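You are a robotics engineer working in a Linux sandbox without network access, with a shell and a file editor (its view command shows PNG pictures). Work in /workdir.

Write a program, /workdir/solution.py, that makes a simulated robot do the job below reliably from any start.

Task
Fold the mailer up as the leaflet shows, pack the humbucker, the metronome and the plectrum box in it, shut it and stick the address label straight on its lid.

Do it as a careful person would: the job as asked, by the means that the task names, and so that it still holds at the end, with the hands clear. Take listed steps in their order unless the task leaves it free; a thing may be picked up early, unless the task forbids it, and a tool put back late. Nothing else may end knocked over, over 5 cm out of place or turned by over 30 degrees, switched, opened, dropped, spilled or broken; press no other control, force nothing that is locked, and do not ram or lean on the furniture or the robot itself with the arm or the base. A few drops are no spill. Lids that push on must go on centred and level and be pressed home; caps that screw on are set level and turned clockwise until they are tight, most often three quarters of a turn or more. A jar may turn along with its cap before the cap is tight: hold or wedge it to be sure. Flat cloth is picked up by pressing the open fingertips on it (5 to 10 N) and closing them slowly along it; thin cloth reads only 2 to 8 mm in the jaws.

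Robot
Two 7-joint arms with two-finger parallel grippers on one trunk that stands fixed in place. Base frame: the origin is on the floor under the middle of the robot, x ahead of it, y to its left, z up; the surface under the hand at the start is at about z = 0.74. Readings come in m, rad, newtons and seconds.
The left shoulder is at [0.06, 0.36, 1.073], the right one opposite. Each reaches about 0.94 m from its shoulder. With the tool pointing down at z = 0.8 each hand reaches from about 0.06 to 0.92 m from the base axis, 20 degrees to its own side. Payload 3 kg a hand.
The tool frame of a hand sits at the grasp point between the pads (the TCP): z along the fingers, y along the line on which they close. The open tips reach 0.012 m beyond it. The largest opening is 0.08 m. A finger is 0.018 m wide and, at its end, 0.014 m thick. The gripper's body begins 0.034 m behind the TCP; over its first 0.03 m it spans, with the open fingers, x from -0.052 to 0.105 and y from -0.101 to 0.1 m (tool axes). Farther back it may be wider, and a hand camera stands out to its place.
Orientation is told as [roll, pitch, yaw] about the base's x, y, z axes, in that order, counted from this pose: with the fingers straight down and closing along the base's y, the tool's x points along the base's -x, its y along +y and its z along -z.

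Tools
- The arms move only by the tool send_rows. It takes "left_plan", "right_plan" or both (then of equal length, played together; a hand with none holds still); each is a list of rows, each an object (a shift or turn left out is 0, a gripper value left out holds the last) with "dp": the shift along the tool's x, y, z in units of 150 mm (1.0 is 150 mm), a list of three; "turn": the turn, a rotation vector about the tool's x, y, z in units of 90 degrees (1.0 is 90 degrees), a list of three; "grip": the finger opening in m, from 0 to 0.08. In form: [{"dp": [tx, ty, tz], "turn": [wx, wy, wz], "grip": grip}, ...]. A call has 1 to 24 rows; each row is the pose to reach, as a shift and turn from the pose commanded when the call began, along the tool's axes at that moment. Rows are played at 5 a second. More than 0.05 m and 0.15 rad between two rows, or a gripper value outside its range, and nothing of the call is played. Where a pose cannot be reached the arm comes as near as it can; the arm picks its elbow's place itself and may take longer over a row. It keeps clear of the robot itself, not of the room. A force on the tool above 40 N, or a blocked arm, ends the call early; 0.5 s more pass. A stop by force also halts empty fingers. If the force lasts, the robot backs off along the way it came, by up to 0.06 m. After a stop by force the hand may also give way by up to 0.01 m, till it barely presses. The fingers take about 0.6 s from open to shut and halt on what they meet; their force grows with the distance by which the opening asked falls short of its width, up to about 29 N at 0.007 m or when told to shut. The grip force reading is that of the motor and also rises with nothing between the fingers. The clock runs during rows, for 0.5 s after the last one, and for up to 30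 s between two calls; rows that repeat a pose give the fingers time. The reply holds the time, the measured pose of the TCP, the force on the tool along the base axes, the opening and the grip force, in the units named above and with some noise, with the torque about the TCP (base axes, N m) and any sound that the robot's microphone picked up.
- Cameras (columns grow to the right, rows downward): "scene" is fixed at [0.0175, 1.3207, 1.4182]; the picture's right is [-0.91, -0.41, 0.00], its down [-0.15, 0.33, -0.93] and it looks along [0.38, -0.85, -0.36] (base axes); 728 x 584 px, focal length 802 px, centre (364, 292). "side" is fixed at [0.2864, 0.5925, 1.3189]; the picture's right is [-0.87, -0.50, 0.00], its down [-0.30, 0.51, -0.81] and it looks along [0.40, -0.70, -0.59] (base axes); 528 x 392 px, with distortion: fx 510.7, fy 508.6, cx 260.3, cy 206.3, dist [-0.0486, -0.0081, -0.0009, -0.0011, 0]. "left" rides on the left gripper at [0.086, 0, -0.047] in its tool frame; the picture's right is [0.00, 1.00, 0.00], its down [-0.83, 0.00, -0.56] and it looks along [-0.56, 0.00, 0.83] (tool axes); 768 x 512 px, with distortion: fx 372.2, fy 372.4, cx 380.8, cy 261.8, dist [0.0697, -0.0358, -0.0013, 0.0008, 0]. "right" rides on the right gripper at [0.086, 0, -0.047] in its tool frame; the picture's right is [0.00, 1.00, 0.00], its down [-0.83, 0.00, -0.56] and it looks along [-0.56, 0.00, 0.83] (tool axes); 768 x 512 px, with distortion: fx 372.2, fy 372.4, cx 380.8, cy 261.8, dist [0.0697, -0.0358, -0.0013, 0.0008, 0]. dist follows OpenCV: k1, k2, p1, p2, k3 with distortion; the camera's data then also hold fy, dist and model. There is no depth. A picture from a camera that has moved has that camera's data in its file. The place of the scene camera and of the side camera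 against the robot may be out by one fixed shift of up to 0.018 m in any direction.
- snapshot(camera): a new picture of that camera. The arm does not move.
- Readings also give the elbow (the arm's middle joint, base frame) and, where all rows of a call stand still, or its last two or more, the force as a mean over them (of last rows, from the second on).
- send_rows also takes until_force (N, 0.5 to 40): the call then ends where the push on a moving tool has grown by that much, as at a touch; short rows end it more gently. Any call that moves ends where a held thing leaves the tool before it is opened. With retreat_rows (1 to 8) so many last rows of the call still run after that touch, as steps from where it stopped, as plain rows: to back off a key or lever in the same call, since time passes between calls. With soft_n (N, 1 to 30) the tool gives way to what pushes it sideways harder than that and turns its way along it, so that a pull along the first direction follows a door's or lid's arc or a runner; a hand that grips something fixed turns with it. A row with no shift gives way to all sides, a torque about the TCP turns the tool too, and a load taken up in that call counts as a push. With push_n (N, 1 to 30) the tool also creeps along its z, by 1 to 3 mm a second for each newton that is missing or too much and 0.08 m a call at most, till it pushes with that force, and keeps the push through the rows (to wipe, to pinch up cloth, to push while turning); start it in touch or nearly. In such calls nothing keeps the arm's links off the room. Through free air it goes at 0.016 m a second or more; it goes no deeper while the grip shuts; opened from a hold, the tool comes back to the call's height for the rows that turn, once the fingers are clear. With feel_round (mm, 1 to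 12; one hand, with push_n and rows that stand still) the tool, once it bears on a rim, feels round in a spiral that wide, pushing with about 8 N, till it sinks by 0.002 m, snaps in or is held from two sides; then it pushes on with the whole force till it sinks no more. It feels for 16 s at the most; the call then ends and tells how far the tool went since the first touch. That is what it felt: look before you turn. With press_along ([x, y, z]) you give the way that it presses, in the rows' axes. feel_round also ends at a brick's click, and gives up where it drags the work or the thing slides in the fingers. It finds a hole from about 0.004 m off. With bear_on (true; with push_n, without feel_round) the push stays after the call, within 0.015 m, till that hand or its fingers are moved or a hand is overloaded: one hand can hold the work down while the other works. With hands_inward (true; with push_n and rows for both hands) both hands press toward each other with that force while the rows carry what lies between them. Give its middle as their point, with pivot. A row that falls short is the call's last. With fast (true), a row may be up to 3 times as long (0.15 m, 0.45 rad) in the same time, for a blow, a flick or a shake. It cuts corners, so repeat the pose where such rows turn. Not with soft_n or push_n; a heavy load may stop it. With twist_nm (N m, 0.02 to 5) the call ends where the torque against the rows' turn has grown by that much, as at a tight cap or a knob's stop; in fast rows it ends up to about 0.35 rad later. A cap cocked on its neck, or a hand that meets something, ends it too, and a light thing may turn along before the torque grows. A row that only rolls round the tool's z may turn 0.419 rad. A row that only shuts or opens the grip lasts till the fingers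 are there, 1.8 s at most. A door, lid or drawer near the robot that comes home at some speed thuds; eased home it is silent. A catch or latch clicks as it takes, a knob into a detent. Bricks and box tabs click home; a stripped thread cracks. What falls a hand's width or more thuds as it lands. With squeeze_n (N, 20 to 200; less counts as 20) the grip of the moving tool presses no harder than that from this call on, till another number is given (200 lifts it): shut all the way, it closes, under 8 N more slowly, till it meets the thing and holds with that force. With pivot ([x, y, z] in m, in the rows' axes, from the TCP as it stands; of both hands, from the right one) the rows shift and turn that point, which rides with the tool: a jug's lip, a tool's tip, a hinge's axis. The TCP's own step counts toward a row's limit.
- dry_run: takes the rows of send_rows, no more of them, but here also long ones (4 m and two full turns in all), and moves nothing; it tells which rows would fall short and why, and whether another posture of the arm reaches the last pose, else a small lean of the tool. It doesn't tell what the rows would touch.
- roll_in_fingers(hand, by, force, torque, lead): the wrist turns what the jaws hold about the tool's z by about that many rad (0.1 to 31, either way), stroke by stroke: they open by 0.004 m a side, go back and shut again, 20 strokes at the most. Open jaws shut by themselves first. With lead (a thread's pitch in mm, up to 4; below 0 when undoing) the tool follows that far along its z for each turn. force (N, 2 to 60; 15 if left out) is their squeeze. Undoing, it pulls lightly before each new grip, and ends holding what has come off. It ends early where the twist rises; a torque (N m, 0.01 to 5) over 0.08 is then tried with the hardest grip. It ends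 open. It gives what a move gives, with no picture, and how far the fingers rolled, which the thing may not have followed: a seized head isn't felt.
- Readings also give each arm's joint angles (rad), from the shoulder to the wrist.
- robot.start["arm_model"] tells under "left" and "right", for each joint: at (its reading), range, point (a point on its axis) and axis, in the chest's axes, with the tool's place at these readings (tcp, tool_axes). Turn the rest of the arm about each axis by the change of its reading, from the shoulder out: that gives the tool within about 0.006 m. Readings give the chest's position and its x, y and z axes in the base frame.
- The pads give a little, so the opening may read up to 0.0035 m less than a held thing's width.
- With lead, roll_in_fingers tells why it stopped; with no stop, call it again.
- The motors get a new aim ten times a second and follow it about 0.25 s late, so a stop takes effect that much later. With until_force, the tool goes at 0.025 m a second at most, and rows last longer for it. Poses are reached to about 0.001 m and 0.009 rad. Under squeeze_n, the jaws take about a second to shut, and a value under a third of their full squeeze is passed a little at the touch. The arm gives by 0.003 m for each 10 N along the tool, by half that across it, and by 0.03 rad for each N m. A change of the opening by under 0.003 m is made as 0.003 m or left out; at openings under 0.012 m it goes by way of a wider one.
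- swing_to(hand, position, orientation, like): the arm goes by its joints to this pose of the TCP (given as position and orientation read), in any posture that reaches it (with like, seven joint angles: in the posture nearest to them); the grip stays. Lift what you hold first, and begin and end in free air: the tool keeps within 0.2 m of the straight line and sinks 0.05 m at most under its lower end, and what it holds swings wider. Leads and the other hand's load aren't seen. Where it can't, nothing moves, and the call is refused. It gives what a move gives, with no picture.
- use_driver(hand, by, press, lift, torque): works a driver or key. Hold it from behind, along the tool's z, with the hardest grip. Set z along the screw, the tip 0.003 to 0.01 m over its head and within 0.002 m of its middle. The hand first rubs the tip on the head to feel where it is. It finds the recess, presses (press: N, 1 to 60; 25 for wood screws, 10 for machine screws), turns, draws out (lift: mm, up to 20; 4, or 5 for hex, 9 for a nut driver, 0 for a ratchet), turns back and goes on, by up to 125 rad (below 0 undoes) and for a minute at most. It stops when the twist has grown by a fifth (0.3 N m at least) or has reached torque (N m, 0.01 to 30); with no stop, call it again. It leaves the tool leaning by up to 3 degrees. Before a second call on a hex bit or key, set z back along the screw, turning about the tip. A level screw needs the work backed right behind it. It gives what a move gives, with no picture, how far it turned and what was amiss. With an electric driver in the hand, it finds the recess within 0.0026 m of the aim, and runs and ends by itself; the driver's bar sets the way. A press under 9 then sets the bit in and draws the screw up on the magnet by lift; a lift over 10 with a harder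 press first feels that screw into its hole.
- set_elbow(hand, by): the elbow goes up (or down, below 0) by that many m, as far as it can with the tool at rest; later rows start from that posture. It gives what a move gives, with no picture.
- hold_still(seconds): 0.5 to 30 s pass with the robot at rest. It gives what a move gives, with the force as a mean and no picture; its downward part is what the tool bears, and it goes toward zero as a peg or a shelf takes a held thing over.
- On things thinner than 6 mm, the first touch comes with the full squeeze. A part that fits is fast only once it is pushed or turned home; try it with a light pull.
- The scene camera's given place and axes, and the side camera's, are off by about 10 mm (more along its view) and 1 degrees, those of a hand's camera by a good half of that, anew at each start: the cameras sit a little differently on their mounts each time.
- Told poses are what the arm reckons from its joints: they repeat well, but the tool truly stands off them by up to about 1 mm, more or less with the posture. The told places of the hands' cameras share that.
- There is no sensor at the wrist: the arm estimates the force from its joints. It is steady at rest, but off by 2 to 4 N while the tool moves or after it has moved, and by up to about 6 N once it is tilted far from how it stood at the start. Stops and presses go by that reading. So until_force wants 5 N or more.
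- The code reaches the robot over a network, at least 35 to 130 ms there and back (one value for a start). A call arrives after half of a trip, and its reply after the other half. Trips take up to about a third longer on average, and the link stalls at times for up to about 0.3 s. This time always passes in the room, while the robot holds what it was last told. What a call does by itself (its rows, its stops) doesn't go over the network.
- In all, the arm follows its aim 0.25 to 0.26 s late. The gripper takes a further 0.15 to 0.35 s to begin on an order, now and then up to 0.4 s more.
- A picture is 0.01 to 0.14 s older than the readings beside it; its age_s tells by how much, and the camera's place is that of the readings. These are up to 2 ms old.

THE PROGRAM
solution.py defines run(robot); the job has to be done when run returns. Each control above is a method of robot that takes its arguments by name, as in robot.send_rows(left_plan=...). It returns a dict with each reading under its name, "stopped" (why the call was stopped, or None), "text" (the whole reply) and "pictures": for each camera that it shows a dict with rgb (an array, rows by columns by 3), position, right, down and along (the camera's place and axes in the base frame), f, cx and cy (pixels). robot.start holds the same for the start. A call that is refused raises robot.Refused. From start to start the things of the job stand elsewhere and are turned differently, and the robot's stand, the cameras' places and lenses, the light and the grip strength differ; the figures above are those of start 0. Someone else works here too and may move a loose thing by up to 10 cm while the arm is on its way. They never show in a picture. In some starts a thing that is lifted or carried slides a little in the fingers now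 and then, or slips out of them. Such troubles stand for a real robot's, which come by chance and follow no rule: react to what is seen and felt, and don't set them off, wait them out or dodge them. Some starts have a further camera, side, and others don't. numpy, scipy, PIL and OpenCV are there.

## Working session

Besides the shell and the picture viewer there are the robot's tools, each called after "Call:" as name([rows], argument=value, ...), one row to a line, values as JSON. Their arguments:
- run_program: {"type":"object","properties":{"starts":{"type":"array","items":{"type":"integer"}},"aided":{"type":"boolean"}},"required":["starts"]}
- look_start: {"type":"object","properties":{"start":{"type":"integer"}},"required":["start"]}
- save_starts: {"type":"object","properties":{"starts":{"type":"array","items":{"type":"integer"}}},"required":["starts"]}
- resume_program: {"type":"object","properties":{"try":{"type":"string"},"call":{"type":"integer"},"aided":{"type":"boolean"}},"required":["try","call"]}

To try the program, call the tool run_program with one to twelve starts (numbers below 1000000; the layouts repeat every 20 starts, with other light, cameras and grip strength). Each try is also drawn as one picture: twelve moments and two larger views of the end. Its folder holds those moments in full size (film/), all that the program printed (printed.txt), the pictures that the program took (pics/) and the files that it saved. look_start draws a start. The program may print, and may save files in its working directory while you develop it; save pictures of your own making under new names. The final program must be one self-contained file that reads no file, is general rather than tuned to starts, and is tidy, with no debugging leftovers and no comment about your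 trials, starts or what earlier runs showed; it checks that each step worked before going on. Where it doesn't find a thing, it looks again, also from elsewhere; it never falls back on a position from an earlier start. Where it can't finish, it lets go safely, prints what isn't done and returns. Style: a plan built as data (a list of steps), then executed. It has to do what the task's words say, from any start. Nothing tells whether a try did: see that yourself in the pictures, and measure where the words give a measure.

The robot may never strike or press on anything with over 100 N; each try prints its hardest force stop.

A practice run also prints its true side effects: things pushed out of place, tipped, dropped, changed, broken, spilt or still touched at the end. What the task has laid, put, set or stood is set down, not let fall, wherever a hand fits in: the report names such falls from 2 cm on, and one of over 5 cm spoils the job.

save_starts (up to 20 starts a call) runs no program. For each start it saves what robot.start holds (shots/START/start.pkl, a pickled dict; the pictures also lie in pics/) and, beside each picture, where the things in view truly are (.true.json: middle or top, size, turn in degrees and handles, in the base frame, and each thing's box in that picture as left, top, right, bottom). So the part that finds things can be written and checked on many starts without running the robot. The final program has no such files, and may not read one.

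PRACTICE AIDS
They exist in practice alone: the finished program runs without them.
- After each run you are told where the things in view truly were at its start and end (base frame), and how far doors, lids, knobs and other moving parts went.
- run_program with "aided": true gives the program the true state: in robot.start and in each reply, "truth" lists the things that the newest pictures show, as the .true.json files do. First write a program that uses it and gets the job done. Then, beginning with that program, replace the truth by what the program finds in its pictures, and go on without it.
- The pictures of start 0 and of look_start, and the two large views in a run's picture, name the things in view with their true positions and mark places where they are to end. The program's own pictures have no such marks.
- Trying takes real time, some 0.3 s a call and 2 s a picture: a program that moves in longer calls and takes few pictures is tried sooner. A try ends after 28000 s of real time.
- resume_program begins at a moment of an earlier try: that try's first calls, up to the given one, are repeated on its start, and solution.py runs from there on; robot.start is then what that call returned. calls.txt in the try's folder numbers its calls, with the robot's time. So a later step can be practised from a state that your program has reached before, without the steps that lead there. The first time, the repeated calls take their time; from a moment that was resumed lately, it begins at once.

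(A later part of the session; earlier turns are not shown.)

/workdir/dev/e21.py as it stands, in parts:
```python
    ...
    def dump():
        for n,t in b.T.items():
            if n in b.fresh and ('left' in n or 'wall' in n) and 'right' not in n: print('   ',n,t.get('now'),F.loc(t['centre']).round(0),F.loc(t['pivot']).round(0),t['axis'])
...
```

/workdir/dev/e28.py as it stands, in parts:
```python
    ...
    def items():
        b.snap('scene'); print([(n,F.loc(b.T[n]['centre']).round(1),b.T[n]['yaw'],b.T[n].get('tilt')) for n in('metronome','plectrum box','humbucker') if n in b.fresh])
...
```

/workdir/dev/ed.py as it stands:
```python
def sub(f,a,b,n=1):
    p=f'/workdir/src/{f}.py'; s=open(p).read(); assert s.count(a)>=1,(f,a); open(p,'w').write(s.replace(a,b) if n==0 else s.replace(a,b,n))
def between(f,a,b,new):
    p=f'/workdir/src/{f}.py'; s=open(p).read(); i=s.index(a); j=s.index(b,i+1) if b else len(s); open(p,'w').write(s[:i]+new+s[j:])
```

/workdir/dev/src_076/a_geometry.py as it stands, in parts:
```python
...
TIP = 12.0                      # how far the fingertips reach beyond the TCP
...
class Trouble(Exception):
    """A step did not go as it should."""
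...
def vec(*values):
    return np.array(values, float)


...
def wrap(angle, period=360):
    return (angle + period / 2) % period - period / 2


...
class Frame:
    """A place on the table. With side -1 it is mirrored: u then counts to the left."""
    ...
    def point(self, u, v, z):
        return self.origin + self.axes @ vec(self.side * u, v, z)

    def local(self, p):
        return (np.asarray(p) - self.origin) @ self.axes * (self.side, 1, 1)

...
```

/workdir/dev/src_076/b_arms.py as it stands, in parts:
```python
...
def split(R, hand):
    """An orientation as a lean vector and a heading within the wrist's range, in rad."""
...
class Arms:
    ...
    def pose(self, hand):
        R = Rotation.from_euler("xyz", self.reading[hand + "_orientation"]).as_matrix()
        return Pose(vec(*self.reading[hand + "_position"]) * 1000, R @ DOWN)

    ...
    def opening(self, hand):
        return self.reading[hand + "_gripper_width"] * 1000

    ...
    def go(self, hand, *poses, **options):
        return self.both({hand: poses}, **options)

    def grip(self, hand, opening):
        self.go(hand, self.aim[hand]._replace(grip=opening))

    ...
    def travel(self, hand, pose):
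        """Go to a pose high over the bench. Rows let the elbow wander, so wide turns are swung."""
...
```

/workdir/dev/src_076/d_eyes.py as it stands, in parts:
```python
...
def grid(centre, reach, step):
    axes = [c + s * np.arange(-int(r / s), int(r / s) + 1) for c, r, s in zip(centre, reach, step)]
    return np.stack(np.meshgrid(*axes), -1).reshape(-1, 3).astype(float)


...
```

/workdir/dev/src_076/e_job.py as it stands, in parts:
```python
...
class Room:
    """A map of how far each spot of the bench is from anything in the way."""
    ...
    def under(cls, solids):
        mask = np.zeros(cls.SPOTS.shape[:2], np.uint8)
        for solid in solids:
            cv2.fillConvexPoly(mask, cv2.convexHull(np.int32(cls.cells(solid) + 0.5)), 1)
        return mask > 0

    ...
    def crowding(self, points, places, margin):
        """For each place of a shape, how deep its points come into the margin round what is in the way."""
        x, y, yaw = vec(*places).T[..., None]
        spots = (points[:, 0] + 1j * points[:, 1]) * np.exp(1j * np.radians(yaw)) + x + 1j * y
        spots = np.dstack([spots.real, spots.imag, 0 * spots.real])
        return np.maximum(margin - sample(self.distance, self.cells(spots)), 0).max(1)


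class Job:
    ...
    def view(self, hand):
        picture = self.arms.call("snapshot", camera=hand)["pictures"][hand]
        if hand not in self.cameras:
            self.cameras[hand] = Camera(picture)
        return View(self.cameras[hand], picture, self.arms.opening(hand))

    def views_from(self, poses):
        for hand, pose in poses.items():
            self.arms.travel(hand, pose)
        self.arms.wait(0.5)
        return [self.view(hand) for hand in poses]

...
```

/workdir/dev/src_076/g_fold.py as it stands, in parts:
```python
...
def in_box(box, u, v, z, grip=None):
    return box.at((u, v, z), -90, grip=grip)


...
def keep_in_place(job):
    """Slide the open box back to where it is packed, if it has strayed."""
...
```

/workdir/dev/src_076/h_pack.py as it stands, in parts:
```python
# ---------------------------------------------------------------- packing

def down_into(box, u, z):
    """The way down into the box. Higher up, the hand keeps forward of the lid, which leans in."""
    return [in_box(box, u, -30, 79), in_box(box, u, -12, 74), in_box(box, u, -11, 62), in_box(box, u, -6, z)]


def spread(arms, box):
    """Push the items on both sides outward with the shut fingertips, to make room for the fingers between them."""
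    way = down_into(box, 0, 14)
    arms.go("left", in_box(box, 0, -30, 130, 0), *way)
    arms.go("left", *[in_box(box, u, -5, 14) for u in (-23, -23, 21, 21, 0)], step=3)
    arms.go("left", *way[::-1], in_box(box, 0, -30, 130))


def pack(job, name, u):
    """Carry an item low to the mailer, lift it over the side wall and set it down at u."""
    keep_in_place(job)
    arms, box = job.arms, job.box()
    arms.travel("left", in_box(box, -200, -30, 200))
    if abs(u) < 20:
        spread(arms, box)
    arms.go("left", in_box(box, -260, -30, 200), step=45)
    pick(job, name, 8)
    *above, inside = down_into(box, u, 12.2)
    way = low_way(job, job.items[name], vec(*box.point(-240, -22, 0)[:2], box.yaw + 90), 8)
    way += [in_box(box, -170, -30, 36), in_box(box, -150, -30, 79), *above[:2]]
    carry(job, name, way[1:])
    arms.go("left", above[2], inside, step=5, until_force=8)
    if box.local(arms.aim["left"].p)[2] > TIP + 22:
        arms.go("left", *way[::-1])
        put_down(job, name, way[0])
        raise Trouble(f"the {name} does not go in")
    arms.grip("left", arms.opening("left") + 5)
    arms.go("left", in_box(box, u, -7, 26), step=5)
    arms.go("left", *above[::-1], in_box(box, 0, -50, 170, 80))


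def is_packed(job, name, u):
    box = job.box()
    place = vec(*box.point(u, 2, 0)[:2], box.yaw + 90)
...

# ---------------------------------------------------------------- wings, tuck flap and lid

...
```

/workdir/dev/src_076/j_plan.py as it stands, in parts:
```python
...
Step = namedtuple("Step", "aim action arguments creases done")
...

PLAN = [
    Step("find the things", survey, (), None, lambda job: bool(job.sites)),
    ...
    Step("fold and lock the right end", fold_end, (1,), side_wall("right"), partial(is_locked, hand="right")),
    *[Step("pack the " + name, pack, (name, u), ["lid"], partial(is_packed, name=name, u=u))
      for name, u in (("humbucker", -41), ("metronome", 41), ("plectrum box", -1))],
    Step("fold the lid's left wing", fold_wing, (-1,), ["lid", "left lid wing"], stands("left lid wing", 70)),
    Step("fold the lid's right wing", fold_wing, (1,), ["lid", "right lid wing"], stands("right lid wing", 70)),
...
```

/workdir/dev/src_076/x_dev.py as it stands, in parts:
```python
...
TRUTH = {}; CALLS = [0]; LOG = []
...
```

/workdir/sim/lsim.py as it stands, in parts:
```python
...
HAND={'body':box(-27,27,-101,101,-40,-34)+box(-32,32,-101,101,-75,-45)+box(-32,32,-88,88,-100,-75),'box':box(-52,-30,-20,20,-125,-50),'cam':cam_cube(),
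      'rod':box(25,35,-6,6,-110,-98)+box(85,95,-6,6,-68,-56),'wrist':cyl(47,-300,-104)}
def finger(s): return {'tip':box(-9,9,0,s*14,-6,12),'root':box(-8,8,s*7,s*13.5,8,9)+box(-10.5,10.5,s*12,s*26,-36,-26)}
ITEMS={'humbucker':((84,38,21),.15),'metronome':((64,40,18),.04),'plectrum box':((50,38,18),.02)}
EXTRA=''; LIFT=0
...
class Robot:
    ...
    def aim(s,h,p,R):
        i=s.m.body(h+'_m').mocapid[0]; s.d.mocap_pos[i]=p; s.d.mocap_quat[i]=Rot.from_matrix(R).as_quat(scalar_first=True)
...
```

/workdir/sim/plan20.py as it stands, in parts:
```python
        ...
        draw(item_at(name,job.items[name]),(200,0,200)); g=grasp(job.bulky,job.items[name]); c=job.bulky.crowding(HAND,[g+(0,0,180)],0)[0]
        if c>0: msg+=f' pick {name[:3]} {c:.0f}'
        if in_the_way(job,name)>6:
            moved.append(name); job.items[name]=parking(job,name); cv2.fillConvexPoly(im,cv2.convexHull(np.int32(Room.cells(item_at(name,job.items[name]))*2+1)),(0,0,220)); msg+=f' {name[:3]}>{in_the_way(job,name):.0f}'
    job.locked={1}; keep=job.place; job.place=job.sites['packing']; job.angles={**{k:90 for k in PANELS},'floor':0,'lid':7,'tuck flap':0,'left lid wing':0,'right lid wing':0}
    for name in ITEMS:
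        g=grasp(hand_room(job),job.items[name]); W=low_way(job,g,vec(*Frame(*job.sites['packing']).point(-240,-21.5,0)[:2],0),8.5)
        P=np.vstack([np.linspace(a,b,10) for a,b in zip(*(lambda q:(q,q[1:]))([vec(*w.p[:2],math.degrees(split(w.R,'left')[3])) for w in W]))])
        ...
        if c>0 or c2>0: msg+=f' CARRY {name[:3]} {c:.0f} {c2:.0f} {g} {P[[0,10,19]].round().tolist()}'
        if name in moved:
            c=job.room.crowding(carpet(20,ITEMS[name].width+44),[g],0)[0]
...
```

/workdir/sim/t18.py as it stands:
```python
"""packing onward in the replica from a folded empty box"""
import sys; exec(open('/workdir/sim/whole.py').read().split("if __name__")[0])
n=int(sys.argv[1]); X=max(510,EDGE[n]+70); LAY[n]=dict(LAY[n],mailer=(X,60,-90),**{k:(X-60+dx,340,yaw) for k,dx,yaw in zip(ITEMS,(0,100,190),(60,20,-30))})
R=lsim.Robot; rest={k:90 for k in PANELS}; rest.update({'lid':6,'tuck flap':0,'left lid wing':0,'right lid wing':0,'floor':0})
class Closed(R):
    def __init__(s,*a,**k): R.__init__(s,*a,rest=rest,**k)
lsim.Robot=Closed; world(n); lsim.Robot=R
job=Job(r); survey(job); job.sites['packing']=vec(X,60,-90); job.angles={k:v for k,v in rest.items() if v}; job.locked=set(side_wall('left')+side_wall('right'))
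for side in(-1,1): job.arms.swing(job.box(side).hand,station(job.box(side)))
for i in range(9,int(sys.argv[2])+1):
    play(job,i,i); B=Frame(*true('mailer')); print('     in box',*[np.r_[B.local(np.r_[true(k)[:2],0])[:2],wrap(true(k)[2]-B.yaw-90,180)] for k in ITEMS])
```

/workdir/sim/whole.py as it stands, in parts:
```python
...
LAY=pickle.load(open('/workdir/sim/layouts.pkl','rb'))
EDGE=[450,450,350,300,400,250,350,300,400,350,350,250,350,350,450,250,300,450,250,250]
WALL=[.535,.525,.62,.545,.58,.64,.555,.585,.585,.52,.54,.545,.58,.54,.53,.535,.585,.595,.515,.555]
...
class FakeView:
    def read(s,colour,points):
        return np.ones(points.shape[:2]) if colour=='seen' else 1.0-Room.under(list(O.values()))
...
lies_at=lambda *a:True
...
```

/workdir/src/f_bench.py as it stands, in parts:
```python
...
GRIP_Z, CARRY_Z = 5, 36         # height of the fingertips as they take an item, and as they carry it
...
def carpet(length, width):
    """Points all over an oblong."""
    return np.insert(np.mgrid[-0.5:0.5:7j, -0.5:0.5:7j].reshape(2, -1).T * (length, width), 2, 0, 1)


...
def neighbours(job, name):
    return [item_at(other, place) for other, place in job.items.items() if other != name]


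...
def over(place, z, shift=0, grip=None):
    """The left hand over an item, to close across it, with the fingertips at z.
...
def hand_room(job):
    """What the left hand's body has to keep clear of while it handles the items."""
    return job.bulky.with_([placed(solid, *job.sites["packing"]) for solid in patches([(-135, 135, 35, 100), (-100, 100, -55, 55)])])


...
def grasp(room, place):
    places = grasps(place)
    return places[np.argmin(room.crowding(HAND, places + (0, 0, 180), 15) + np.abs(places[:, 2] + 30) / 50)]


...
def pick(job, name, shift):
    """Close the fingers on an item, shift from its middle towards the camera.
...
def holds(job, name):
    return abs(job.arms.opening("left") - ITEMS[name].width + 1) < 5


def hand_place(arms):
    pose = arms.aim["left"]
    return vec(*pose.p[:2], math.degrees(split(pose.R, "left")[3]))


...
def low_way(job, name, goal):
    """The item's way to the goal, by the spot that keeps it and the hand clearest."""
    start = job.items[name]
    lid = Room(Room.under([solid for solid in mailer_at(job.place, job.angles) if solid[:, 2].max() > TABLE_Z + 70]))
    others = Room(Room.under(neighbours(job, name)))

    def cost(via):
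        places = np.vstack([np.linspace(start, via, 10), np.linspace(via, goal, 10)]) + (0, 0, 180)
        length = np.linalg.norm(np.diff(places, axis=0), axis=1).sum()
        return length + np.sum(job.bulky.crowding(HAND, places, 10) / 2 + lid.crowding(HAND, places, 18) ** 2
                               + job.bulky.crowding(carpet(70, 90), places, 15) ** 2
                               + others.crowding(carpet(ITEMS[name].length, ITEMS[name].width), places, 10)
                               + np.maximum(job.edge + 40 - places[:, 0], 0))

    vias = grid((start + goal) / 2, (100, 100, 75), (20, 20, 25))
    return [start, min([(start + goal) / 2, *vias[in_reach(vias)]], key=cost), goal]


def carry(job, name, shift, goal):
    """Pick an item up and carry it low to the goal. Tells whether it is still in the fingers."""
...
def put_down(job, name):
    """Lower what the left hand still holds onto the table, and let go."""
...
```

```bash
cd /workdir && cat > /tmp/e2.py <<'EOF'
exec(open('/workdir/dev/ed.py').read())
between('h_pack','# ---------------------------------------------------------------- packing','# ---------------------------------------------------------------- wings',
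'''# ---------------------------------------------------------------- packing

# Where each item's middle is set down, and how far in front of it the fingers take it.
Berth = namedtuple("Berth", "u v shift")
BERTHS = {"humbucker": Berth(-41.5, 2, 8), "metronome": Berth(27.5, 0, 6), "plectrum box": Berth(28, -22, 0)}
PUSHED_BACK = 22                # v of the metronome once it has made room for the plectrum box


def down_into(box, u, v, z):
    """The way down into the box. Higher up, the hand keeps forward of the lid, which leans in."""
    return [in_box(box, u, min(v, ahead), height) for ahead, height in ((-30, 82), (-12, 72), (-11, 60), (v, z))]


def above_box(box, grip=80):
    return in_box(box, 0, -45, 180, grip)


def place_in(box, u, v):
    return vec(*box.point(u, v, 0)[:2], box.yaw + 90)


def sits_well(job, name, shift):
    return True


def fetch(job, name, shift, goal):
    """Bring an item to the goal, and take it anew for as long as it slips or slides in the fingers."""
    for _ in range(8):
        if carry(job, name, shift, goal) and sits_well(job, name, shift):
            return
        put_down(job, name)
    raise Trouble(f"the {name} keeps slipping")


def pack(job, name):
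    """Carry an item low to the mailer, lift it over the side wall and set it down."""
    keep_in_place(job)
    arms, box, (u, v, shift) = job.arms, job.box(), BERTHS[name]
    arms.travel("left", in_box(box, -230, -30, 200))
    fetch(job, name, shift, place_in(box, -215, shift - 30))
    *above, inside = down_into(box, u, v - shift, 11)
    way = [in_box(box, -215, -30, CARRY_Z), in_box(box, -190, -30, 82), *above[:2]]
    arms.go("left", *way[1:], step=45)
    arms.go("left", above[2], inside, step=5, until_force=8)
    if box.local(arms.aim["left"].p)[2] > TIP + 26:
        arms.go("left", *way[::-1])
        put_down(job, name)
        raise Trouble(f"the {name} does not go in")
    arms.grip("left", arms.opening("left") + 5)
    arms.go("left", in_box(box, u, v - shift - 1, 26), step=5)
    arms.go("left", *above[::-1], above_box(box))


def push_back(job, name):
    """Push an item towards the back wall with both fingertips."""
    arms, box, u = job.arms, job.box(), BERTHS[name].u
    arms.travel("left", above_box(box, 30))
    arms.go("left", in_box(box, u, -34.5, 100), in_box(box, u, -34.5, 60))
    if arms.go("left", in_box(box, u, -34.5, 13), step=5, until_force=8):
        raise Trouble(f"there is no room for the fingers in front of the {name}")
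    arms.go("left", in_box(box, u, PUSHED_BACK - ITEMS[name].length / 2 - 9, 13), step=4)
    arms.go("left", in_box(box, u, -15, 13), in_box(box, u, -15, 60), in_box(box, u, -30, 82), above_box(box))


def is_packed(job, name, v):
    box = job.box()
    place = place_in(box, BERTHS[name].u, v)
    if lies_at(job.views_from({"left": above_box(box)}), name, place):
        job.items[name] = place
    return job.items[name] is place


''')
sub('j_plan','''    *[Step("pack the " + name, pack, (name, u), ["lid"], partial(is_packed, name=name, u=u))
      for name, u in (("humbucker", -41), ("metronome", 41), ("plectrum box", -1))],
''','''    Step("pack the humbucker", pack, ("humbucker",), ["lid"], packed("humbucker")),
    Step("pack the metronome", pack, ("metronome",), ["lid"], packed("metronome")),
    Step("push the metronome to the back", push_back, ("metronome",), None, packed("metronome", PUSHED_BACK)),
    Step("pack the plectrum box", pack, ("plectrum box",), ["lid"], packed("plectrum box")),
''')
sub('j_plan','''PLAN = [''','''def packed(name, v=None):
    return lambda job: is_packed(job, name, v or BERTHS[name].v)


PLAN = [''')
EOF
python3 /tmp/e2.py && sed -n 60,100p sim/whole.py && sed -n 55,66p sim/lsim.py && sed -n 112,128p sim/lsim.py
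```

```text
            if ':' in n:
                v=s.hull(i)[0]*1000
                if v[:,2].min()<830: 
                    w=np.vstack([v]+[v*t+np.roll(v,k,0)*(1-t) for k in(1,2,4) for t in(.25,.5,.75)]); SWEPT.setdefault(NOW[0],[]).append(F.local(w[w[:,2]<830]))
        return out
    lsim.Robot.glide=g
def play(job,first,last):
    for i,step in list(enumerate(PLAN))[first:last+1]:
        NOW[0]=step.aim; print('==',i,step.aim,flush=True); ok=carry_out(job,step); print('   ',ok,state(),flush=True); odd=[f'{k} {v}' for k,v in ODD.items() if not(0<v<1 and '+' in k) and 'wall top+' not in k]; odd and print('    !!','; '.join(odd)); ODD.clear()
        if not ok: return False
    return True
if __name__=='__main__':
    world(int(sys.argv[1])); job=Job(r); record(); play(job,0,int(sys.argv[2]) if len(sys.argv)>2 else 99); print(job.sites); pickle.dump({k:np.vstack(v) for k,v in SWEPT.items()},open(f'/tmp/swept{N}.pkl','wb'))
            for k in('tip','root'): W+=f'<geom name="{h}:{k}{s}" type="mesh" mesh="f{k}{s}" condim="4"/>'
            W+='</body>'; act+=f'<position name="{h}_f{s}" joint="{h}_f{s}" kp="8000" forcerange="-29 29"/>'
        W+='</body>'
        eq+=f'<joint joint1="{h}_f1" joint2="{h}_f-1" solref="0.004 1"/><weld body1="{h}_m" body2="{h}" solref="-85 -12" solimp=".9 .9 .001" torquescale="1" relpose="0 0 0 1 0 0 0"/>'
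        ex+=f'<exclude body1="{h}_f1" body2="{h}_f-1"/>'
    for n,(x,y,yaw) in items.items():
        sz,m=ITEMS[n]; A.append(mesh(n,box(-sz[0]/2,sz[0]/2,-sz[1]/2,sz[1]/2,-sz[2]/2,sz[2]/2)))
        W+=f'<body name="{n}" pos="{x} {y} {0.74+LIFT+sz[2]/2000}" euler="0 0 {math.radians(yaw)}"><freejoint name="{n}"/><geom name="{n}" type="mesh" mesh="{n}" mass="{m}"/></body>'
    W+=f'<geom name="table" type="box" pos="{edge+.35} 0 .72" size=".35 .9 .02"/><geom name="pedestal" type="box" pos="-.1 0 .6" size=".265 .5 .14"/>'
    W+=EXTRA
    if feeder: W+=f'<geom name="feeder" type="box" pos="{feeder[0]} {feeder[1]} .7775" size=".06 .059 .0375" euler="0 0 {math.radians(feeder[2])}"/>'
    return f'''<mujoco><compiler angle="radian"/><option timestep="0.001" integrator="implicitfast" cone="elliptic" impratio="20"><flag multiccd="enable"/></option>
            if f[0]>0.02: s.hits[k]=max(s.hits.get(k,0),f[0])
        s.F=F
    def run(s,t):
        for _ in range(round(t/0.01)): s.tick()
    def pose(s,h): b=s.d.body(h); return b.xpos.copy(),b.xmat.reshape(3,3).copy()
    def truth(s):
        p,R=s.pose('base'); out=[{'name':'mailer','centre':[round(float(x),4) for x in p+R@[0,0,.0014]],'yaw':round(math.degrees(math.atan2(R[1,0],R[0,0])),1),'tilt':round(math.degrees(math.acos(min(1,R[2,2]))))}]
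        for n,q in zip(s.names,s.q): out.append({'name':'mailer '+n,'now':math.degrees(s.d.qpos[q]),'centre':list(s.d.body(n).xipos.round(4))})
        for n in ITEMS:
            if n in s.gn: p,R=s.pose(n); out.append({'name':n,'centre':list(p),'yaw':math.degrees(math.atan2(R[1,0],R[0,0]))})
        return out
    def reply(s,stopped=None):
        click,s.click=s.click,False
        r={'stopped':stopped,'text':(stopped or '')+('\nheard: click' if click else ''),'time':s.d.time,'truth':s.truth(),'pictures':{'scene':None,'left':None,'right':None}}
        for h in s.g:
            p,R=s.pose(h); r[h+'_position']=[round(float(x),4) for x in p]; r[h+'_orientation']=list(Rot.from_matrix(R@DOWN).as_euler('xyz'))
            r[h+'_ft_force']=[round(float(x),1) for x in s.F[h]]; r[h+'_gripper_width']=round(float(sum(s.d.joint(f'{h}_f{k}').qpos[0] for k in(1,-1))),4); r[h+'_elbow']=list(kin.fk(h,s.J[h])[2][3]); r[h+'_joint angles']=[round(float(x),3) for x in s.J[h]]
```

```bash
cd /workdir && sed -i "s/'metronome':((64,40,18),.04),'plectrum box':((50,38,18),.02)/'metronome':((40,64,18),.04),'plectrum box':((38,50,18),.02)/" sim/lsim.py && python3 - <<'EOF'
p='/workdir/sim/whole.py'; s=open(p).read()
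s=s.replace("EDGE=[450","LAY={n:{k:(v[0],v[1],v[2]+90) if k in('metronome','plectrum box') else v for k,v in LAY[n].items()} for n in range(20)}\nEDGE=[450",1)
open(p,'w').write(s)
p='/workdir/sim/plan20.py'; s=open(p).read()
s=s.replace("g=grasp(hand_room(job),job.items[name]); W=low_way(job,g,vec(*Frame(*job.sites['packing']).point(-240,-21.5,0)[:2],0),8.5)","g=job.items[name]=grasp(hand_room(job),job.items[name]); W=[over(q,36,BERTHS[name].shift) for q in low_way(job,name,place_in(job.box(),-215,BERTHS[name].shift-30))]\n        c=Room(Room.under(neighbours(job,name))).crowding(carpet(18,ITEMS[name].width+50),[g],4)[0]; c2=hand_room(job).crowding(HAND,[g+(0,0,180)],6)[0]\n        if c>0 or c2>0: msg+=f' TIGHT {name[:3]} {c:.0f} {c2:.0f}'")
s=s.replace("        if name in moved:","        job.items[name]=place_in(job.box(),0,0)\n        if name in moved:")
s=s.replace("        if c>0: msg+=f' pick {name[:3]} {c:.0f}'","        if c>0: msg+=f' pick {name[:3]} {c:.0f}'\n        c=Room(Room.under(neighbours(job,name))).crowding(carpet(18,ITEMS[name].width+50),[g],4)[0]\n        if c>0: msg+=f' tight {name[:3]} {c:.0f}'")
open(p,'w').write(s)
EOF
(timeout 300 python3 sim/t18.py 3 12 2>&1 | cut -c1-250 | tail -30) & (timeout 560 python3 sim/plan20.py 2>&1 | cut -c1-330); wait
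```

```text
== 9 pack the humbucker
    True t=64 [510.  60. -90.] fw90 bw90 l6 lfe90 lbe90 low90 lwt90 liw90 rfe90 rbe90 row90 rwt90 riw90 | [512.9 101.3  -0.1] [550. 340.  20.] [640. 340. -30.]
     in box [-41.3   2.9  -0.1] [-280.   40.   20.] [-280.  130.  -30.]
== 10 pack the metronome
    True t=89 [510.  60. -90.] fw90 bw90 l6 lfe90 lbe90 low90 lwt90 liw90 rfe90 rbe90 row90 rwt90 riw90 | [512.9 103.1  -0.1] [509.3  32.2   0. ] [640. 340. -30.]
    !! watch apart 0.18
     in box [-43.1   2.9  -0.1] [27.8 -0.7  0. ] [-280.  130.  -30.]
== 11 push the metronome to the back
    True t=97 [510.  60. -90.] fw90 bw90 l6 lfe90 lbe90 low90 lwt90 liw90 rfe90 rbe90 row90 rwt90 riw90 | [512.9 103.1  -0.1] [533.   32.3   0.2] [640. 340. -30.]
    !! watch apart 0.177
     in box [-43.1   2.9  -0.1] [27.7 23.   0.2] [-280.  130.  -30.]
== 12 pack the plectrum box
    True t=124 [510.  60. -90.] fw90 bw90 l6 lfe90 lbe90 low90 lwt90 liw90 rfe90 rbe90 row90 rwt90 riw90 | [512.9 103.1  -0.1] [533.   32.3   0.2] [487.8  31.6   0. ]
    !! watch apart 0.179
     in box [-43.1   2.9  -0.1] [27.7 23.   0.2] [ 28.4 -22.2   0. ]
0 f525,40(0) l520,10(0) r520,120(0) p520,60(0) | route 0 0 legs 2 |  ple>0 hum>0 met>0 2s
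1 f525,40(0) l520,10(0) r520,120(0) p520,60(0) | route 0 0 legs 1 |  met>0 hum>0 1s
2 f425,40(0) l510,10(0) r510,120(0) p510,60(0) | route 0 0 legs 2 |  ple>0 met>0 hum>0 3s
3 f375,40(0) l500,10(0) r485,120(0) p510,60(0) | route 0 0 legs 1 |  met>0 ple>0 hum>0 2s
4 f475,40(0) l510,10(0) r510,120(0) p510,60(0) | route 0 0 legs 3 |  met>0 ple>0 hum>0 2s
5 f325,40(0) l500,5(0) r480,120(0) p510,60(0) | route 0 0 legs 2 |  met>0 ple>0 hum>0 CARRY met 0 12 [700. 220.  60.] [[697.0, 215.0, 60.0], [488.0, 304.0, 30.0], [480.0, 275.0, -0.0]] 2s
6 f425,40(0) l510,10(0) r510,120(0) p510,60(0) | route 0 0 legs 2 |  met>0 2s
7 f375,40(0) l460,10(0) r470,120(0) p500,60(0) | route 5 0 legs 2 |  ple>0 hum>0 met>0 2s
8 f475,40(0) l510,10(0) r510,120(0) p510,60(0) | route 0 0 legs 1 |  met>0 hum>0 ple>0 2s
9 f425,40(0) l510,10(0) r510,120(0) p510,60(0) | route 0 0 legs 3 |  hum>0 met>0 2s
10 f425,40(0) l510,10(0) r510,120(0) p510,60(0) | route 0 0 legs 1 |  ple>0 met>0 hum>0 2s
11 f325,40(0) l510,10(0) r470,120(0) p505,60(0) | route 0 0 legs 2 |  hum>0 met>0 ple>0 2s
12 f425,40(0) l510,-5(0) r510,120(0) p510,60(0) | route 0 0 legs 1 |  pick ple 15 ple>0 hum>0 met>1 1s
13 f425,40(0) l510,10(0) r510,120(0) p510,60(0) | route 0 0 legs 1 |  ple>0 met>0 hum>0 2s
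14 f525,40(0) l520,10(0) r520,120(0) p520,60(0) | route 0 0 legs 1 |  ple>0 met>0 1s
15 f325,40(0) l510,10(0) r455,190(0) p470,65(0) | route 0 0 legs 3 |  met>0 hum>0 3s
16 f375,40(0) l510,10(0) r510,170(0) p510,60(0) | route 0 0 legs 4 |  pick ple 10 ple>0 met>0 hum>0 CARRY ple 0 6 [730.  220.  -52.5] [[730.0, 220.0, -53.0], [565.0, 288.0, -101.0], [480.0, 275.0, -0.0]] 3s
17 f525,40(0) l520,10(0) r520,120(0) p520,60(0) | route 0 0 legs 2 |  met>0 hum>0 ple>0 3s
18 f325,40(0) l480,10(0) r480,120(0) p510,60(0) | route 0 0 legs 2 |  met>0 hum>0 2s
19 f325,40(0) l455,-20(0) r460,100(0) p480,60(0) | route 0 0 legs 1 |  ple>0 met>0 hum>0 2s
```

```bash
cd /workdir && python3 - <<'EOF'
exec(open('/workdir/dev/ed.py').read())
sub('f_bench','vias = grid((start + goal) / 2, (100, 100, 75), (20, 20, 25))','vias = grid((*(start + goal)[:2] / 2, -30), (100, 100, 100), (20, 20, 25))')
EOF
timeout 560 python3 sim/plan20.py 5 16 2 12 2>&1 | cut -c1-330
```

```text
5 f325,40(0) l500,5(0) r480,120(0) p510,60(0) | route 0 0 legs 2 |  met>0 ple>0 hum>0 2s
16 f375,40(0) l510,10(0) r510,170(0) p510,60(0) | route 0 0 legs 4 |  pick ple 10 ple>0 met>0 hum>0 4s
2 f425,40(0) l510,10(0) r510,120(0) p510,60(0) | route 0 0 legs 2 |  ple>0 met>0 hum>0 3s
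12 f425,40(0) l510,-5(0) r510,120(0) p510,60(0) | route 0 0 legs 1 |  pick ple 15 ple>0 hum>0 met>1 2s
```

```bash
cd /workdir && cat > src/x_slip.py <<'EOF'

def in_hand_trial(job):
    arms = job.arms; log = []; slips = 0
    def note(name, t0, snap):
        s = f"   {name[:4]} t+{arms.reading['time'] - t0:.1f} w{arms.opening('left'):.1f}"
        if snap:
            job.view("left"); t = TRUTH[name]; p = arms.pose("left")
            rel = p.R.T @ (vec(*t["centre"]) * 1000 - p.p)
            s += f" [{CALLS[0]}] rel {rel} yaw {wrap(t.get('yaw', 0) - hand_place(arms)[2], 90):.0f} tilt {t.get('tilt')}"
            log.append((CALLS[0], name, arms.opening("left"), p.p, p.R, t))
            return s, rel
        return s, None
    for lap in range(4):
        if lap == 2 and not slips: break
        for name in ITEMS:
            shift = BERTHS[name].shift
            pick(job, name, shift); home = job.items[name]; t0 = arms.reading["time"]; line = []
            for k in range(12):
                arms.go("left", over(home + (25 * (k % 2), 0, 0), CARRY_Z + 10 * (k % 2), shift))
                s, rel = note(name, t0, k in (0, 4, 11)); line.append(s)
                if rel is not None and k == 0: first = rel
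                if not holds(job, name) or rel is not None and np.abs(rel - first).max() > 1.5: slips += 1
                if not holds(job, name): break
            print(*[l for l in line if "rel" in l], sep="\n"); print("      ", [l.split()[2] for l in line])
            put_down(job, name)
    pickle.dump(log, open("log.pkl", "wb"))
PLAN[1:] = [Step("trial", in_hand_trial, (), None, lambda job: True)]
EOF
./build.sh src/x_dev.py src/x_slip.py
```

```text
(no output)
```

Call:
run_program(starts=[101,102,113,117], aided=true)

```text
start 101: the program ran to its end; ended at 388 s after 349 calls; force stops 0; side effects: none; picture: runs/077_start101/film.png
truly, at the start (base frame, m): mailer middle [0.521, -0.017, 0.741], turned -91.0 degrees; humbucker middle [0.586, 0.334, 0.75], turned 125.0 degrees; mailer inside top [0.525, -0.018, 0.743], turned -91.0 degrees; metronome middle [0.635, 0.218, 0.749], turned 26.0 degrees; plectrum box middle [0.737, 0.343, 0.749], turned 141.0 degrees; address label middle [0.647, -0.33, 0.816], turned -109.0 degrees; mailer right lid wing middle [0.673, -0.127, 0.741], turned to 0.0 degrees (shut 90.0, open 0.0); mailer right back ear middle [0.595, -0.137, 0.741], turned to 0.0 degrees (shut 90.0, open 0.0); label feeder middle [0.697, -0.347, 0.777], turned -109.0 degrees; mailer right wall top middle [0.517, -0.172, 0.741], turned to 0.0 degrees (shut 90.0, open 0.0); mailer right outer wall middle [0.518, -0.142, 0.741], turned to -0.0 degrees (shut 90.0, open 0.0); mailer right inner wall middle [0.516, -0.201, 0.741], turned to 0.0 degrees (shut 90.0, open 0.0); mailer lid middle [0.675, -0.021, 0.741], turned to -0.0 degrees (shut 90.0, open 0.0); mailer back wall middle [0.599, -0.019, 0.741],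 turned to -0.0 degrees (shut 90.0, open 0.0); mailer left inner wall middle [0.526, 0.166, 0.741], turned to 0.0 degrees (shut 90.0, open 0.0); mailer tuck flap middle [0.748, -0.023, 0.741], turned to -0.0 degrees (shut 90.0, open 0.0)
truly, at the end (base frame, m): mailer middle [0.521, -0.017, 0.741], turned -91.0 degrees; humbucker middle [0.688, 0.333, 0.75], turned 125.0 degrees; mailer inside top [0.525, -0.018, 0.743], turned -91.0 degrees; metronome middle [0.736, 0.219, 0.749], turned 25.0 degrees; plectrum box middle [0.838, 0.342, 0.749], turned 141.0 degrees; address label middle [0.647, -0.33, 0.816], turned -109.0 degrees; power plug middle [0.687, 0.451, 0.745], turned 90.0 degrees; mailer right inner wall middle [0.516, -0.201, 0.741], turned to 0.0 degrees (shut 90.0, open 0.0); mailer right wall top middle [0.517, -0.172, 0.741], turned to 0.0 degrees (shut 90.0, open 0.0); mailer right back ear middle [0.595, -0.137, 0.741], turned to 0.0 degrees (shut 90.0, open 0.0); mailer right outer wall middle [0.518, -0.142, 0.741], turned to -0.0 degrees (shut 90.0, open 0.0); mailer right lid wing middle [0.673, -0.127, 0.741], turned to 0.0 degrees (shut 90.0, open 0.0); mailer right front ear middle [0.441, -0.133, 0.741], turned to -0.0 degrees (shut 90.0, open 0.0); label feeder middle [0.697, -0.347, 0.777], turned -109.0 degrees; power lead middle [0.575, 0.472, 0.742]; mailer back wall middle [0.599, -0.019, 0.741], turned to -0.0 degrees (shut 90.0, open 0.0)
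truly, parts that move: mailer right lid wing turns from 90 (shut) to 0 (open) degrees: 0 at the start, 0 to 0 on the way, 0 at the end; mailer right back ear turns from 90 (shut) to 0 (open) degrees: 0 at the start, 0 to 0 on the way, 0 at the end; mailer right wall top turns from 90 (shut) to 0 (open) degrees: 0 at the start, 0 to 0 on the way, 0 at the end; mailer right outer wall turns from 90 (shut) to 0 (open) degrees: -0 at the start, -0 to -0 on the way, -0 at the end; mailer right inner wall turns from 90 (shut) to 0 (open) degrees: 0 at the start, 0 to 0 on the way, 0 at the end; mailer lid turns from 90 (shut) to 0 (open) degrees: -0 at the start, -0 to -0 on the way, -0 at the end; mailer back wall turns from 90 (shut) to 0 (open) degrees: -0 at the start, -0 to -0 on the way, -0 at the end; mailer left inner wall turns from 90 (shut) to 0 (open) degrees: 0 at the start, 0 to 0 on the way, 0 at the end

start 102: the program ran to its end; ended at 412 s after 364 calls; force stops 0; side effects: none; picture: runs/077_start102/film.png
truly, at the start (base frame, m): mailer middle [0.535, -0.042, 0.741], turned 113.0 degrees; humbucker middle [0.409, 0.287, 0.75], turned -94.0 degrees; mailer inside top [0.531, -0.044, 0.743], turned 113.0 degrees; metronome middle [0.547, 0.25, 0.749], turned -79.0 degrees; plectrum box middle [0.701, 0.053, 0.749], turned -112.0 degrees; address label middle [0.676, -0.323, 0.816], turned -82.0 degrees; mailer left back ear middle [0.511, -0.18, 0.741], turned to 0.0 degrees (shut 90.0, open 0.0); power plug middle [0.587, 0.351, 0.745], turned 90.0 degrees; power lead middle [0.475, 0.372, 0.742]; mailer left lid wing middle [0.434, -0.201, 0.741], turned to 0.0 degrees (shut 90.0, open 0.0); mailer left outer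 wall middle [0.584, -0.157, 0.741], turned to -0.0 degrees (shut 90.0, open 0.0); power plug middle [0.587, 0.393, 0.745], turned 90.0 degrees; mailer left wall top middle [0.596, -0.184, 0.741], turned to -0.0 degrees (shut 90.0, open 0.0); mailer left inner wall middle [0.608, -0.211, 0.741], turned to -0.0 degrees (shut 90.0, open 0.0); mailer back wall middle [0.463, -0.073, 0.741], turned to -0.0 degrees (shut 90.0, open 0.0); patch plug middle [0.594, 0.437, 0.746], turned 90.0 degrees
truly, at the end (base frame, m): mailer middle [0.535, -0.042, 0.741], turned 113.0 degrees; humbucker middle [0.51, 0.288, 0.75], turned -94.0 degrees; mailer inside top [0.531, -0.044, 0.743], turned 113.0 degrees; metronome middle [0.647, 0.25, 0.749], turned -79.0 degrees; plectrum box middle [0.799, 0.053, 0.749], turned -112.0 degrees; address label middle [0.676, -0.323, 0.816], turned -82.0 degrees; mailer left lid wing middle [0.434, -0.201, 0.741], turned to 0.0 degrees (shut 90.0, open 0.0); mailer left back ear middle [0.511, -0.18, 0.741], turned to 0.0 degrees (shut 90.0, open 0.0); mailer right inner wall middle [0.461, 0.127, 0.741], turned to 0.0 degrees (shut 90.0, open 0.0); mailer left wall top middle [0.596, -0.184, 0.741], turned to -0.0 degrees (shut 90.0, open 0.0); mailer left inner wall middle [0.608, -0.211, 0.741], turned to -0.0 degrees (shut 90.0, open 0.0); power lead middle [0.475, 0.372, 0.742]; mailer left outer wall middle [0.584, -0.157, 0.741], turned to -0.0 degrees (shut 90.0, open 0.0); mailer right wall top middle [0.473, 0.1, 0.741], turned to 0.0 degrees (shut 90.0, open 0.0); power plug middle [0.587, 0.351, 0.745], turned 90.0 degrees; mailer lid middle [0.393, -0.103, 0.741], turned to -0.0 degrees (shut 90.0, open 0.0)
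truly, parts that move: mailer left back ear turns from 90 (shut) to 0 (open) degrees: 0 at the start, 0 to 0 on the way, 0 at the end; mailer left lid wing turns from 90 (shut) to 0 (open) degrees: 0 at the start, 0 to 0 on the way, 0 at the end; mailer left outer wall turns from 90 (shut) to 0 (open) degrees: -0 at the start, -0 to -0 on the way, -0 at the end; mailer left wall top turns from 90 (shut) to 0 (open) degrees: -0 at the start, -0 to -0 on the way, -0 at the end; mailer left inner wall turns from 90 (shut) to 0 (open) degrees: -0 at the start, -0 to -0 on the way, -0 at the end; mailer back wall turns from 90 (shut) to 0 (open) degrees: -0 at the start, -0 to -0 on the way, -0 at the end; mailer lid turns from 90 (shut) to 0 (open) degrees: -0 at the start, -0 to -0 on the way, -0 at the end; mailer left front ear turns from 90 (shut) to 0 (open) degrees: -0 at the start, -0 to -0 on the way, -0 at the end

start 113: the program ran to its end; ended at 134 s after 109 calls; force stops 0; side effects: none; picture: runs/077_start113/film.png
truly, at the start (base frame, m): mailer middle [0.514, 0.023, 0.741], turned -116.0 degrees; humbucker middle [0.411, 0.292, 0.75], turned -28.0 degrees; mailer inside top [0.518, 0.021, 0.743], turned -116.0 degrees; metronome middle [0.52, 0.319, 0.749], turned -143.0 degrees; plectrum box middle [0.693, 0.203, 0.749], turned -66.0 degrees; address label middle [0.588, -0.298, 0.816], turned -106.0 degrees; mailer right back ear middle [0.531, -0.116, 0.741], turned to 0.0 degrees (shut 90.0, open 0.0); mailer right lid wing middle [0.606, -0.141, 0.741], turned to 0.0 degrees (shut 90.0, open 0.0); mailer back wall middle [0.584, -0.012, 0.741], turned to -0.0 degrees (shut 90.0, open 0.0); mailer right outer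 wall middle [0.459, -0.089, 0.741], turned to -0.0 degrees (shut 90.0, open 0.0); mailer lid middle [0.653, -0.045, 0.741], turned to -0.0 degrees (shut 90.0, open 0.0); mailer right wall top middle [0.446, -0.116, 0.741], turned to -0.0 degrees (shut 90.0, open 0.0); mailer right inner wall middle [0.433, -0.142, 0.741], turned to 0.0 degrees (shut 90.0, open 0.0); power lead middle [0.475, 0.472, 0.742]; label feeder middle [0.639, -0.313, 0.777], turned -106.0 degrees; mailer tuck flap middle [0.718, -0.078, 0.741], turned to -0.0 degrees (shut 90.0, open 0.0)
truly, at the end (base frame, m): mailer middle [0.514, 0.023, 0.741], turned -116.0 degrees; humbucker middle [0.436, 0.292, 0.75], turned -28.0 degrees; mailer inside top [0.518, 0.021, 0.743], turned -116.0 degrees; metronome middle [0.52, 0.319, 0.749], turned -143.0 degrees; plectrum box middle [0.693, 0.203, 0.749], turned -66.0 degrees; address label middle [0.588, -0.298, 0.816], turned -106.0 degrees; mailer left front ear middle [0.498, 0.162, 0.741], turned to -0.0 degrees (shut 90.0, open 0.0); label feeder middle [0.639, -0.313, 0.777], turned -106.0 degrees; mailer right inner wall middle [0.433, -0.142, 0.741], turned to 0.0 degrees (shut 90.0, open 0.0); mailer left inner wall middle [0.596, 0.188, 0.741], turned to 0.0 degrees (shut 90.0, open 0.0); mailer left wall top middle [0.583, 0.162, 0.741], turned to -0.0 degrees (shut 90.0, open 0.0); mailer right wall top middle [0.446, -0.116, 0.741], turned to -0.0 degrees (shut 90.0, open 0.0); mailer right back ear middle [0.531, -0.116, 0.741], turned to 0.0 degrees (shut 90.0, open 0.0); mailer left outer wall middle [0.57, 0.135, 0.741], turned to -0.0 degrees (shut 90.0, open 0.0); mailer right outer wall middle [0.459, -0.089, 0.741], turned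 to -0.0 degrees (shut 90.0, open 0.0); mailer right lid wing middle [0.606, -0.141, 0.741], turned to 0.0 degrees (shut 90.0, open 0.0)
truly, parts that move: mailer right back ear turns from 90 (shut) to 0 (open) degrees: 0 at the start, 0 to 0 on the way, 0 at the end; mailer right lid wing turns from 90 (shut) to 0 (open) degrees: 0 at the start, 0 to 0 on the way, 0 at the end; mailer back wall turns from 90 (shut) to 0 (open) degrees: -0 at the start, -0 to -0 on the way, -0 at the end; mailer right outer wall turns from 90 (shut) to 0 (open) degrees: -0 at the start, -0 to -0 on the way, -0 at the end; mailer lid turns from 90 (shut) to 0 (open) degrees: -0 at the start, -0 to -0 on the way, -0 at the end; mailer right wall top turns from 90 (shut) to 0 (open) degrees: -0 at the start, -0 to -0 on the way, -0 at the end; mailer right inner wall turns from 90 (shut) to 0 (open) degrees: 0 at the start, 0 to 0 on the way, 0 at the end; mailer tuck flap turns from 90 (shut) to 0 (open) degrees: -0 at the start, -0 to -0 on the way, -0 at the end

start 117: the program ran to its end; ended at 239 s after 206 calls; force stops 0; side effects: none; picture: runs/077_start117/film.png
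truly, at the start (base frame, m): mailer middle [0.646, -0.035, 0.741], turned 134.0 degrees; humbucker middle [0.68, 0.312, 0.75], turned 30.0 degrees; mailer inside top [0.644, -0.037, 0.743], turned 134.0 degrees; metronome middle [0.712, 0.18, 0.749], turned -88.0 degrees; plectrum box middle [0.616, 0.187, 0.749], turned -34.0 degrees; address label middle [0.607, -0.364, 0.816], turned -114.0 degrees; mailer right inner wall middle [0.518, 0.097, 0.741], turned to 0.0 degrees (shut 90.0, open 0.0); mailer right wall top middle [0.538, 0.076, 0.741], turned to 0.0 degrees (shut 90.0, open 0.0); mailer right front ear middle [0.619, 0.103, 0.741], turned to -0.0 degrees (shut 90.0, open 0.0); mailer tuck flap middle [0.484, -0.193, 0.741], turned to -0.0 degrees (shut 90.0, open 0.0); mailer lid middle [0.536, -0.143, 0.741], turned to -0.0 degrees (shut 90.0, open 0.0); power lead middle [0.575, 0.472, 0.742]; mailer right outer wall middle [0.559, 0.055, 0.741], turned to -0.0 degrees (shut 90.0, open 0.0); mailer left lid wing middle [0.61, -0.219, 0.741], turned to 0.0 degrees (shut 90.0, open 0.0); mailer right lid wing middle [0.461, -0.067, 0.741], turned to 0.0 degrees (shut 90.0, open 0.0); mailer back wall middle [0.59, -0.089, 0.741], turned to -0.0 degrees (shut 90.0, open 0.0)
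truly, at the end (base frame, m): mailer middle [0.646, -0.035, 0.741], turned 134.0 degrees; humbucker middle [0.796, 0.293, 0.75], turned 54.0 degrees; mailer inside top [0.644, -0.037, 0.743], turned 134.0 degrees; metronome middle [0.762, 0.178, 0.749], turned -88.0 degrees; plectrum box middle [0.667, 0.187, 0.749], turned -34.0 degrees; address label middle [0.607, -0.364, 0.816], turned -114.0 degrees; mailer right front ear middle [0.619, 0.103, 0.741], turned to -0.0 degrees (shut 90.0, open 0.0); mailer right wall top middle [0.538, 0.076, 0.741], turned to 0.0 degrees (shut 90.0, open 0.0); mailer right outer wall middle [0.559, 0.055, 0.741], turned to -0.0 degrees (shut 90.0, open 0.0); mailer front wall middle [0.702, 0.02, 0.741], turned to 0.0 degrees (shut 90.0, open 0.0); mailer right inner wall middle [0.518, 0.097, 0.741], turned to 0.0 degrees (shut 90.0, open 0.0); mailer right back ear middle [0.51, -0.004, 0.741], turned to 0.0 degrees (shut 90.0, open 0.0); mailer lid middle [0.536, -0.143, 0.741], turned to -0.0 degrees (shut 90.0, open 0.0); mailer left lid wing middle [0.61, -0.219, 0.741], turned to 0.0 degrees (shut 90.0, open 0.0); mailer tuck flap middle [0.484, -0.193, 0.741], turned to -0.0 degrees (shut 90.0, open 0.0); mailer back wall middle [0.59, -0.089, 0.741], turned to -0.0 degrees (shut 90.0, open 0.0)
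truly, parts that move: mailer right inner wall turns from 90 (shut) to 0 (open) degrees: 0 at the start, 0 to 0 on the way, 0 at the end; mailer right wall top turns from 90 (shut) to 0 (open) degrees: 0 at the start, 0 to 0 on the way, 0 at the end; mailer right front ear turns from 90 (shut) to 0 (open) degrees: -0 at the start, -0 to -0 on the way, -0 at the end; mailer tuck flap turns from 90 (shut) to 0 (open) degrees: -0 at the start, -0 to -0 on the way, -0 at the end; mailer lid turns from 90 (shut) to 0 (open) degrees: -0 at the start, -0 to -0 on the way, -0 at the end; mailer right outer wall turns from 90 (shut) to 0 (open) degrees: -0 at the start, -0 to -0 on the way, -0 at the end; mailer left lid wing turns from 90 (shut) to 0 (open) degrees: 0 at the start, 0 to 0 on the way, 0 at the end; mailer right lid wing turns from 90 (shut) to 0 (open) degrees: 0 at the start, 0 to 0 on the way, 0 at the end
```

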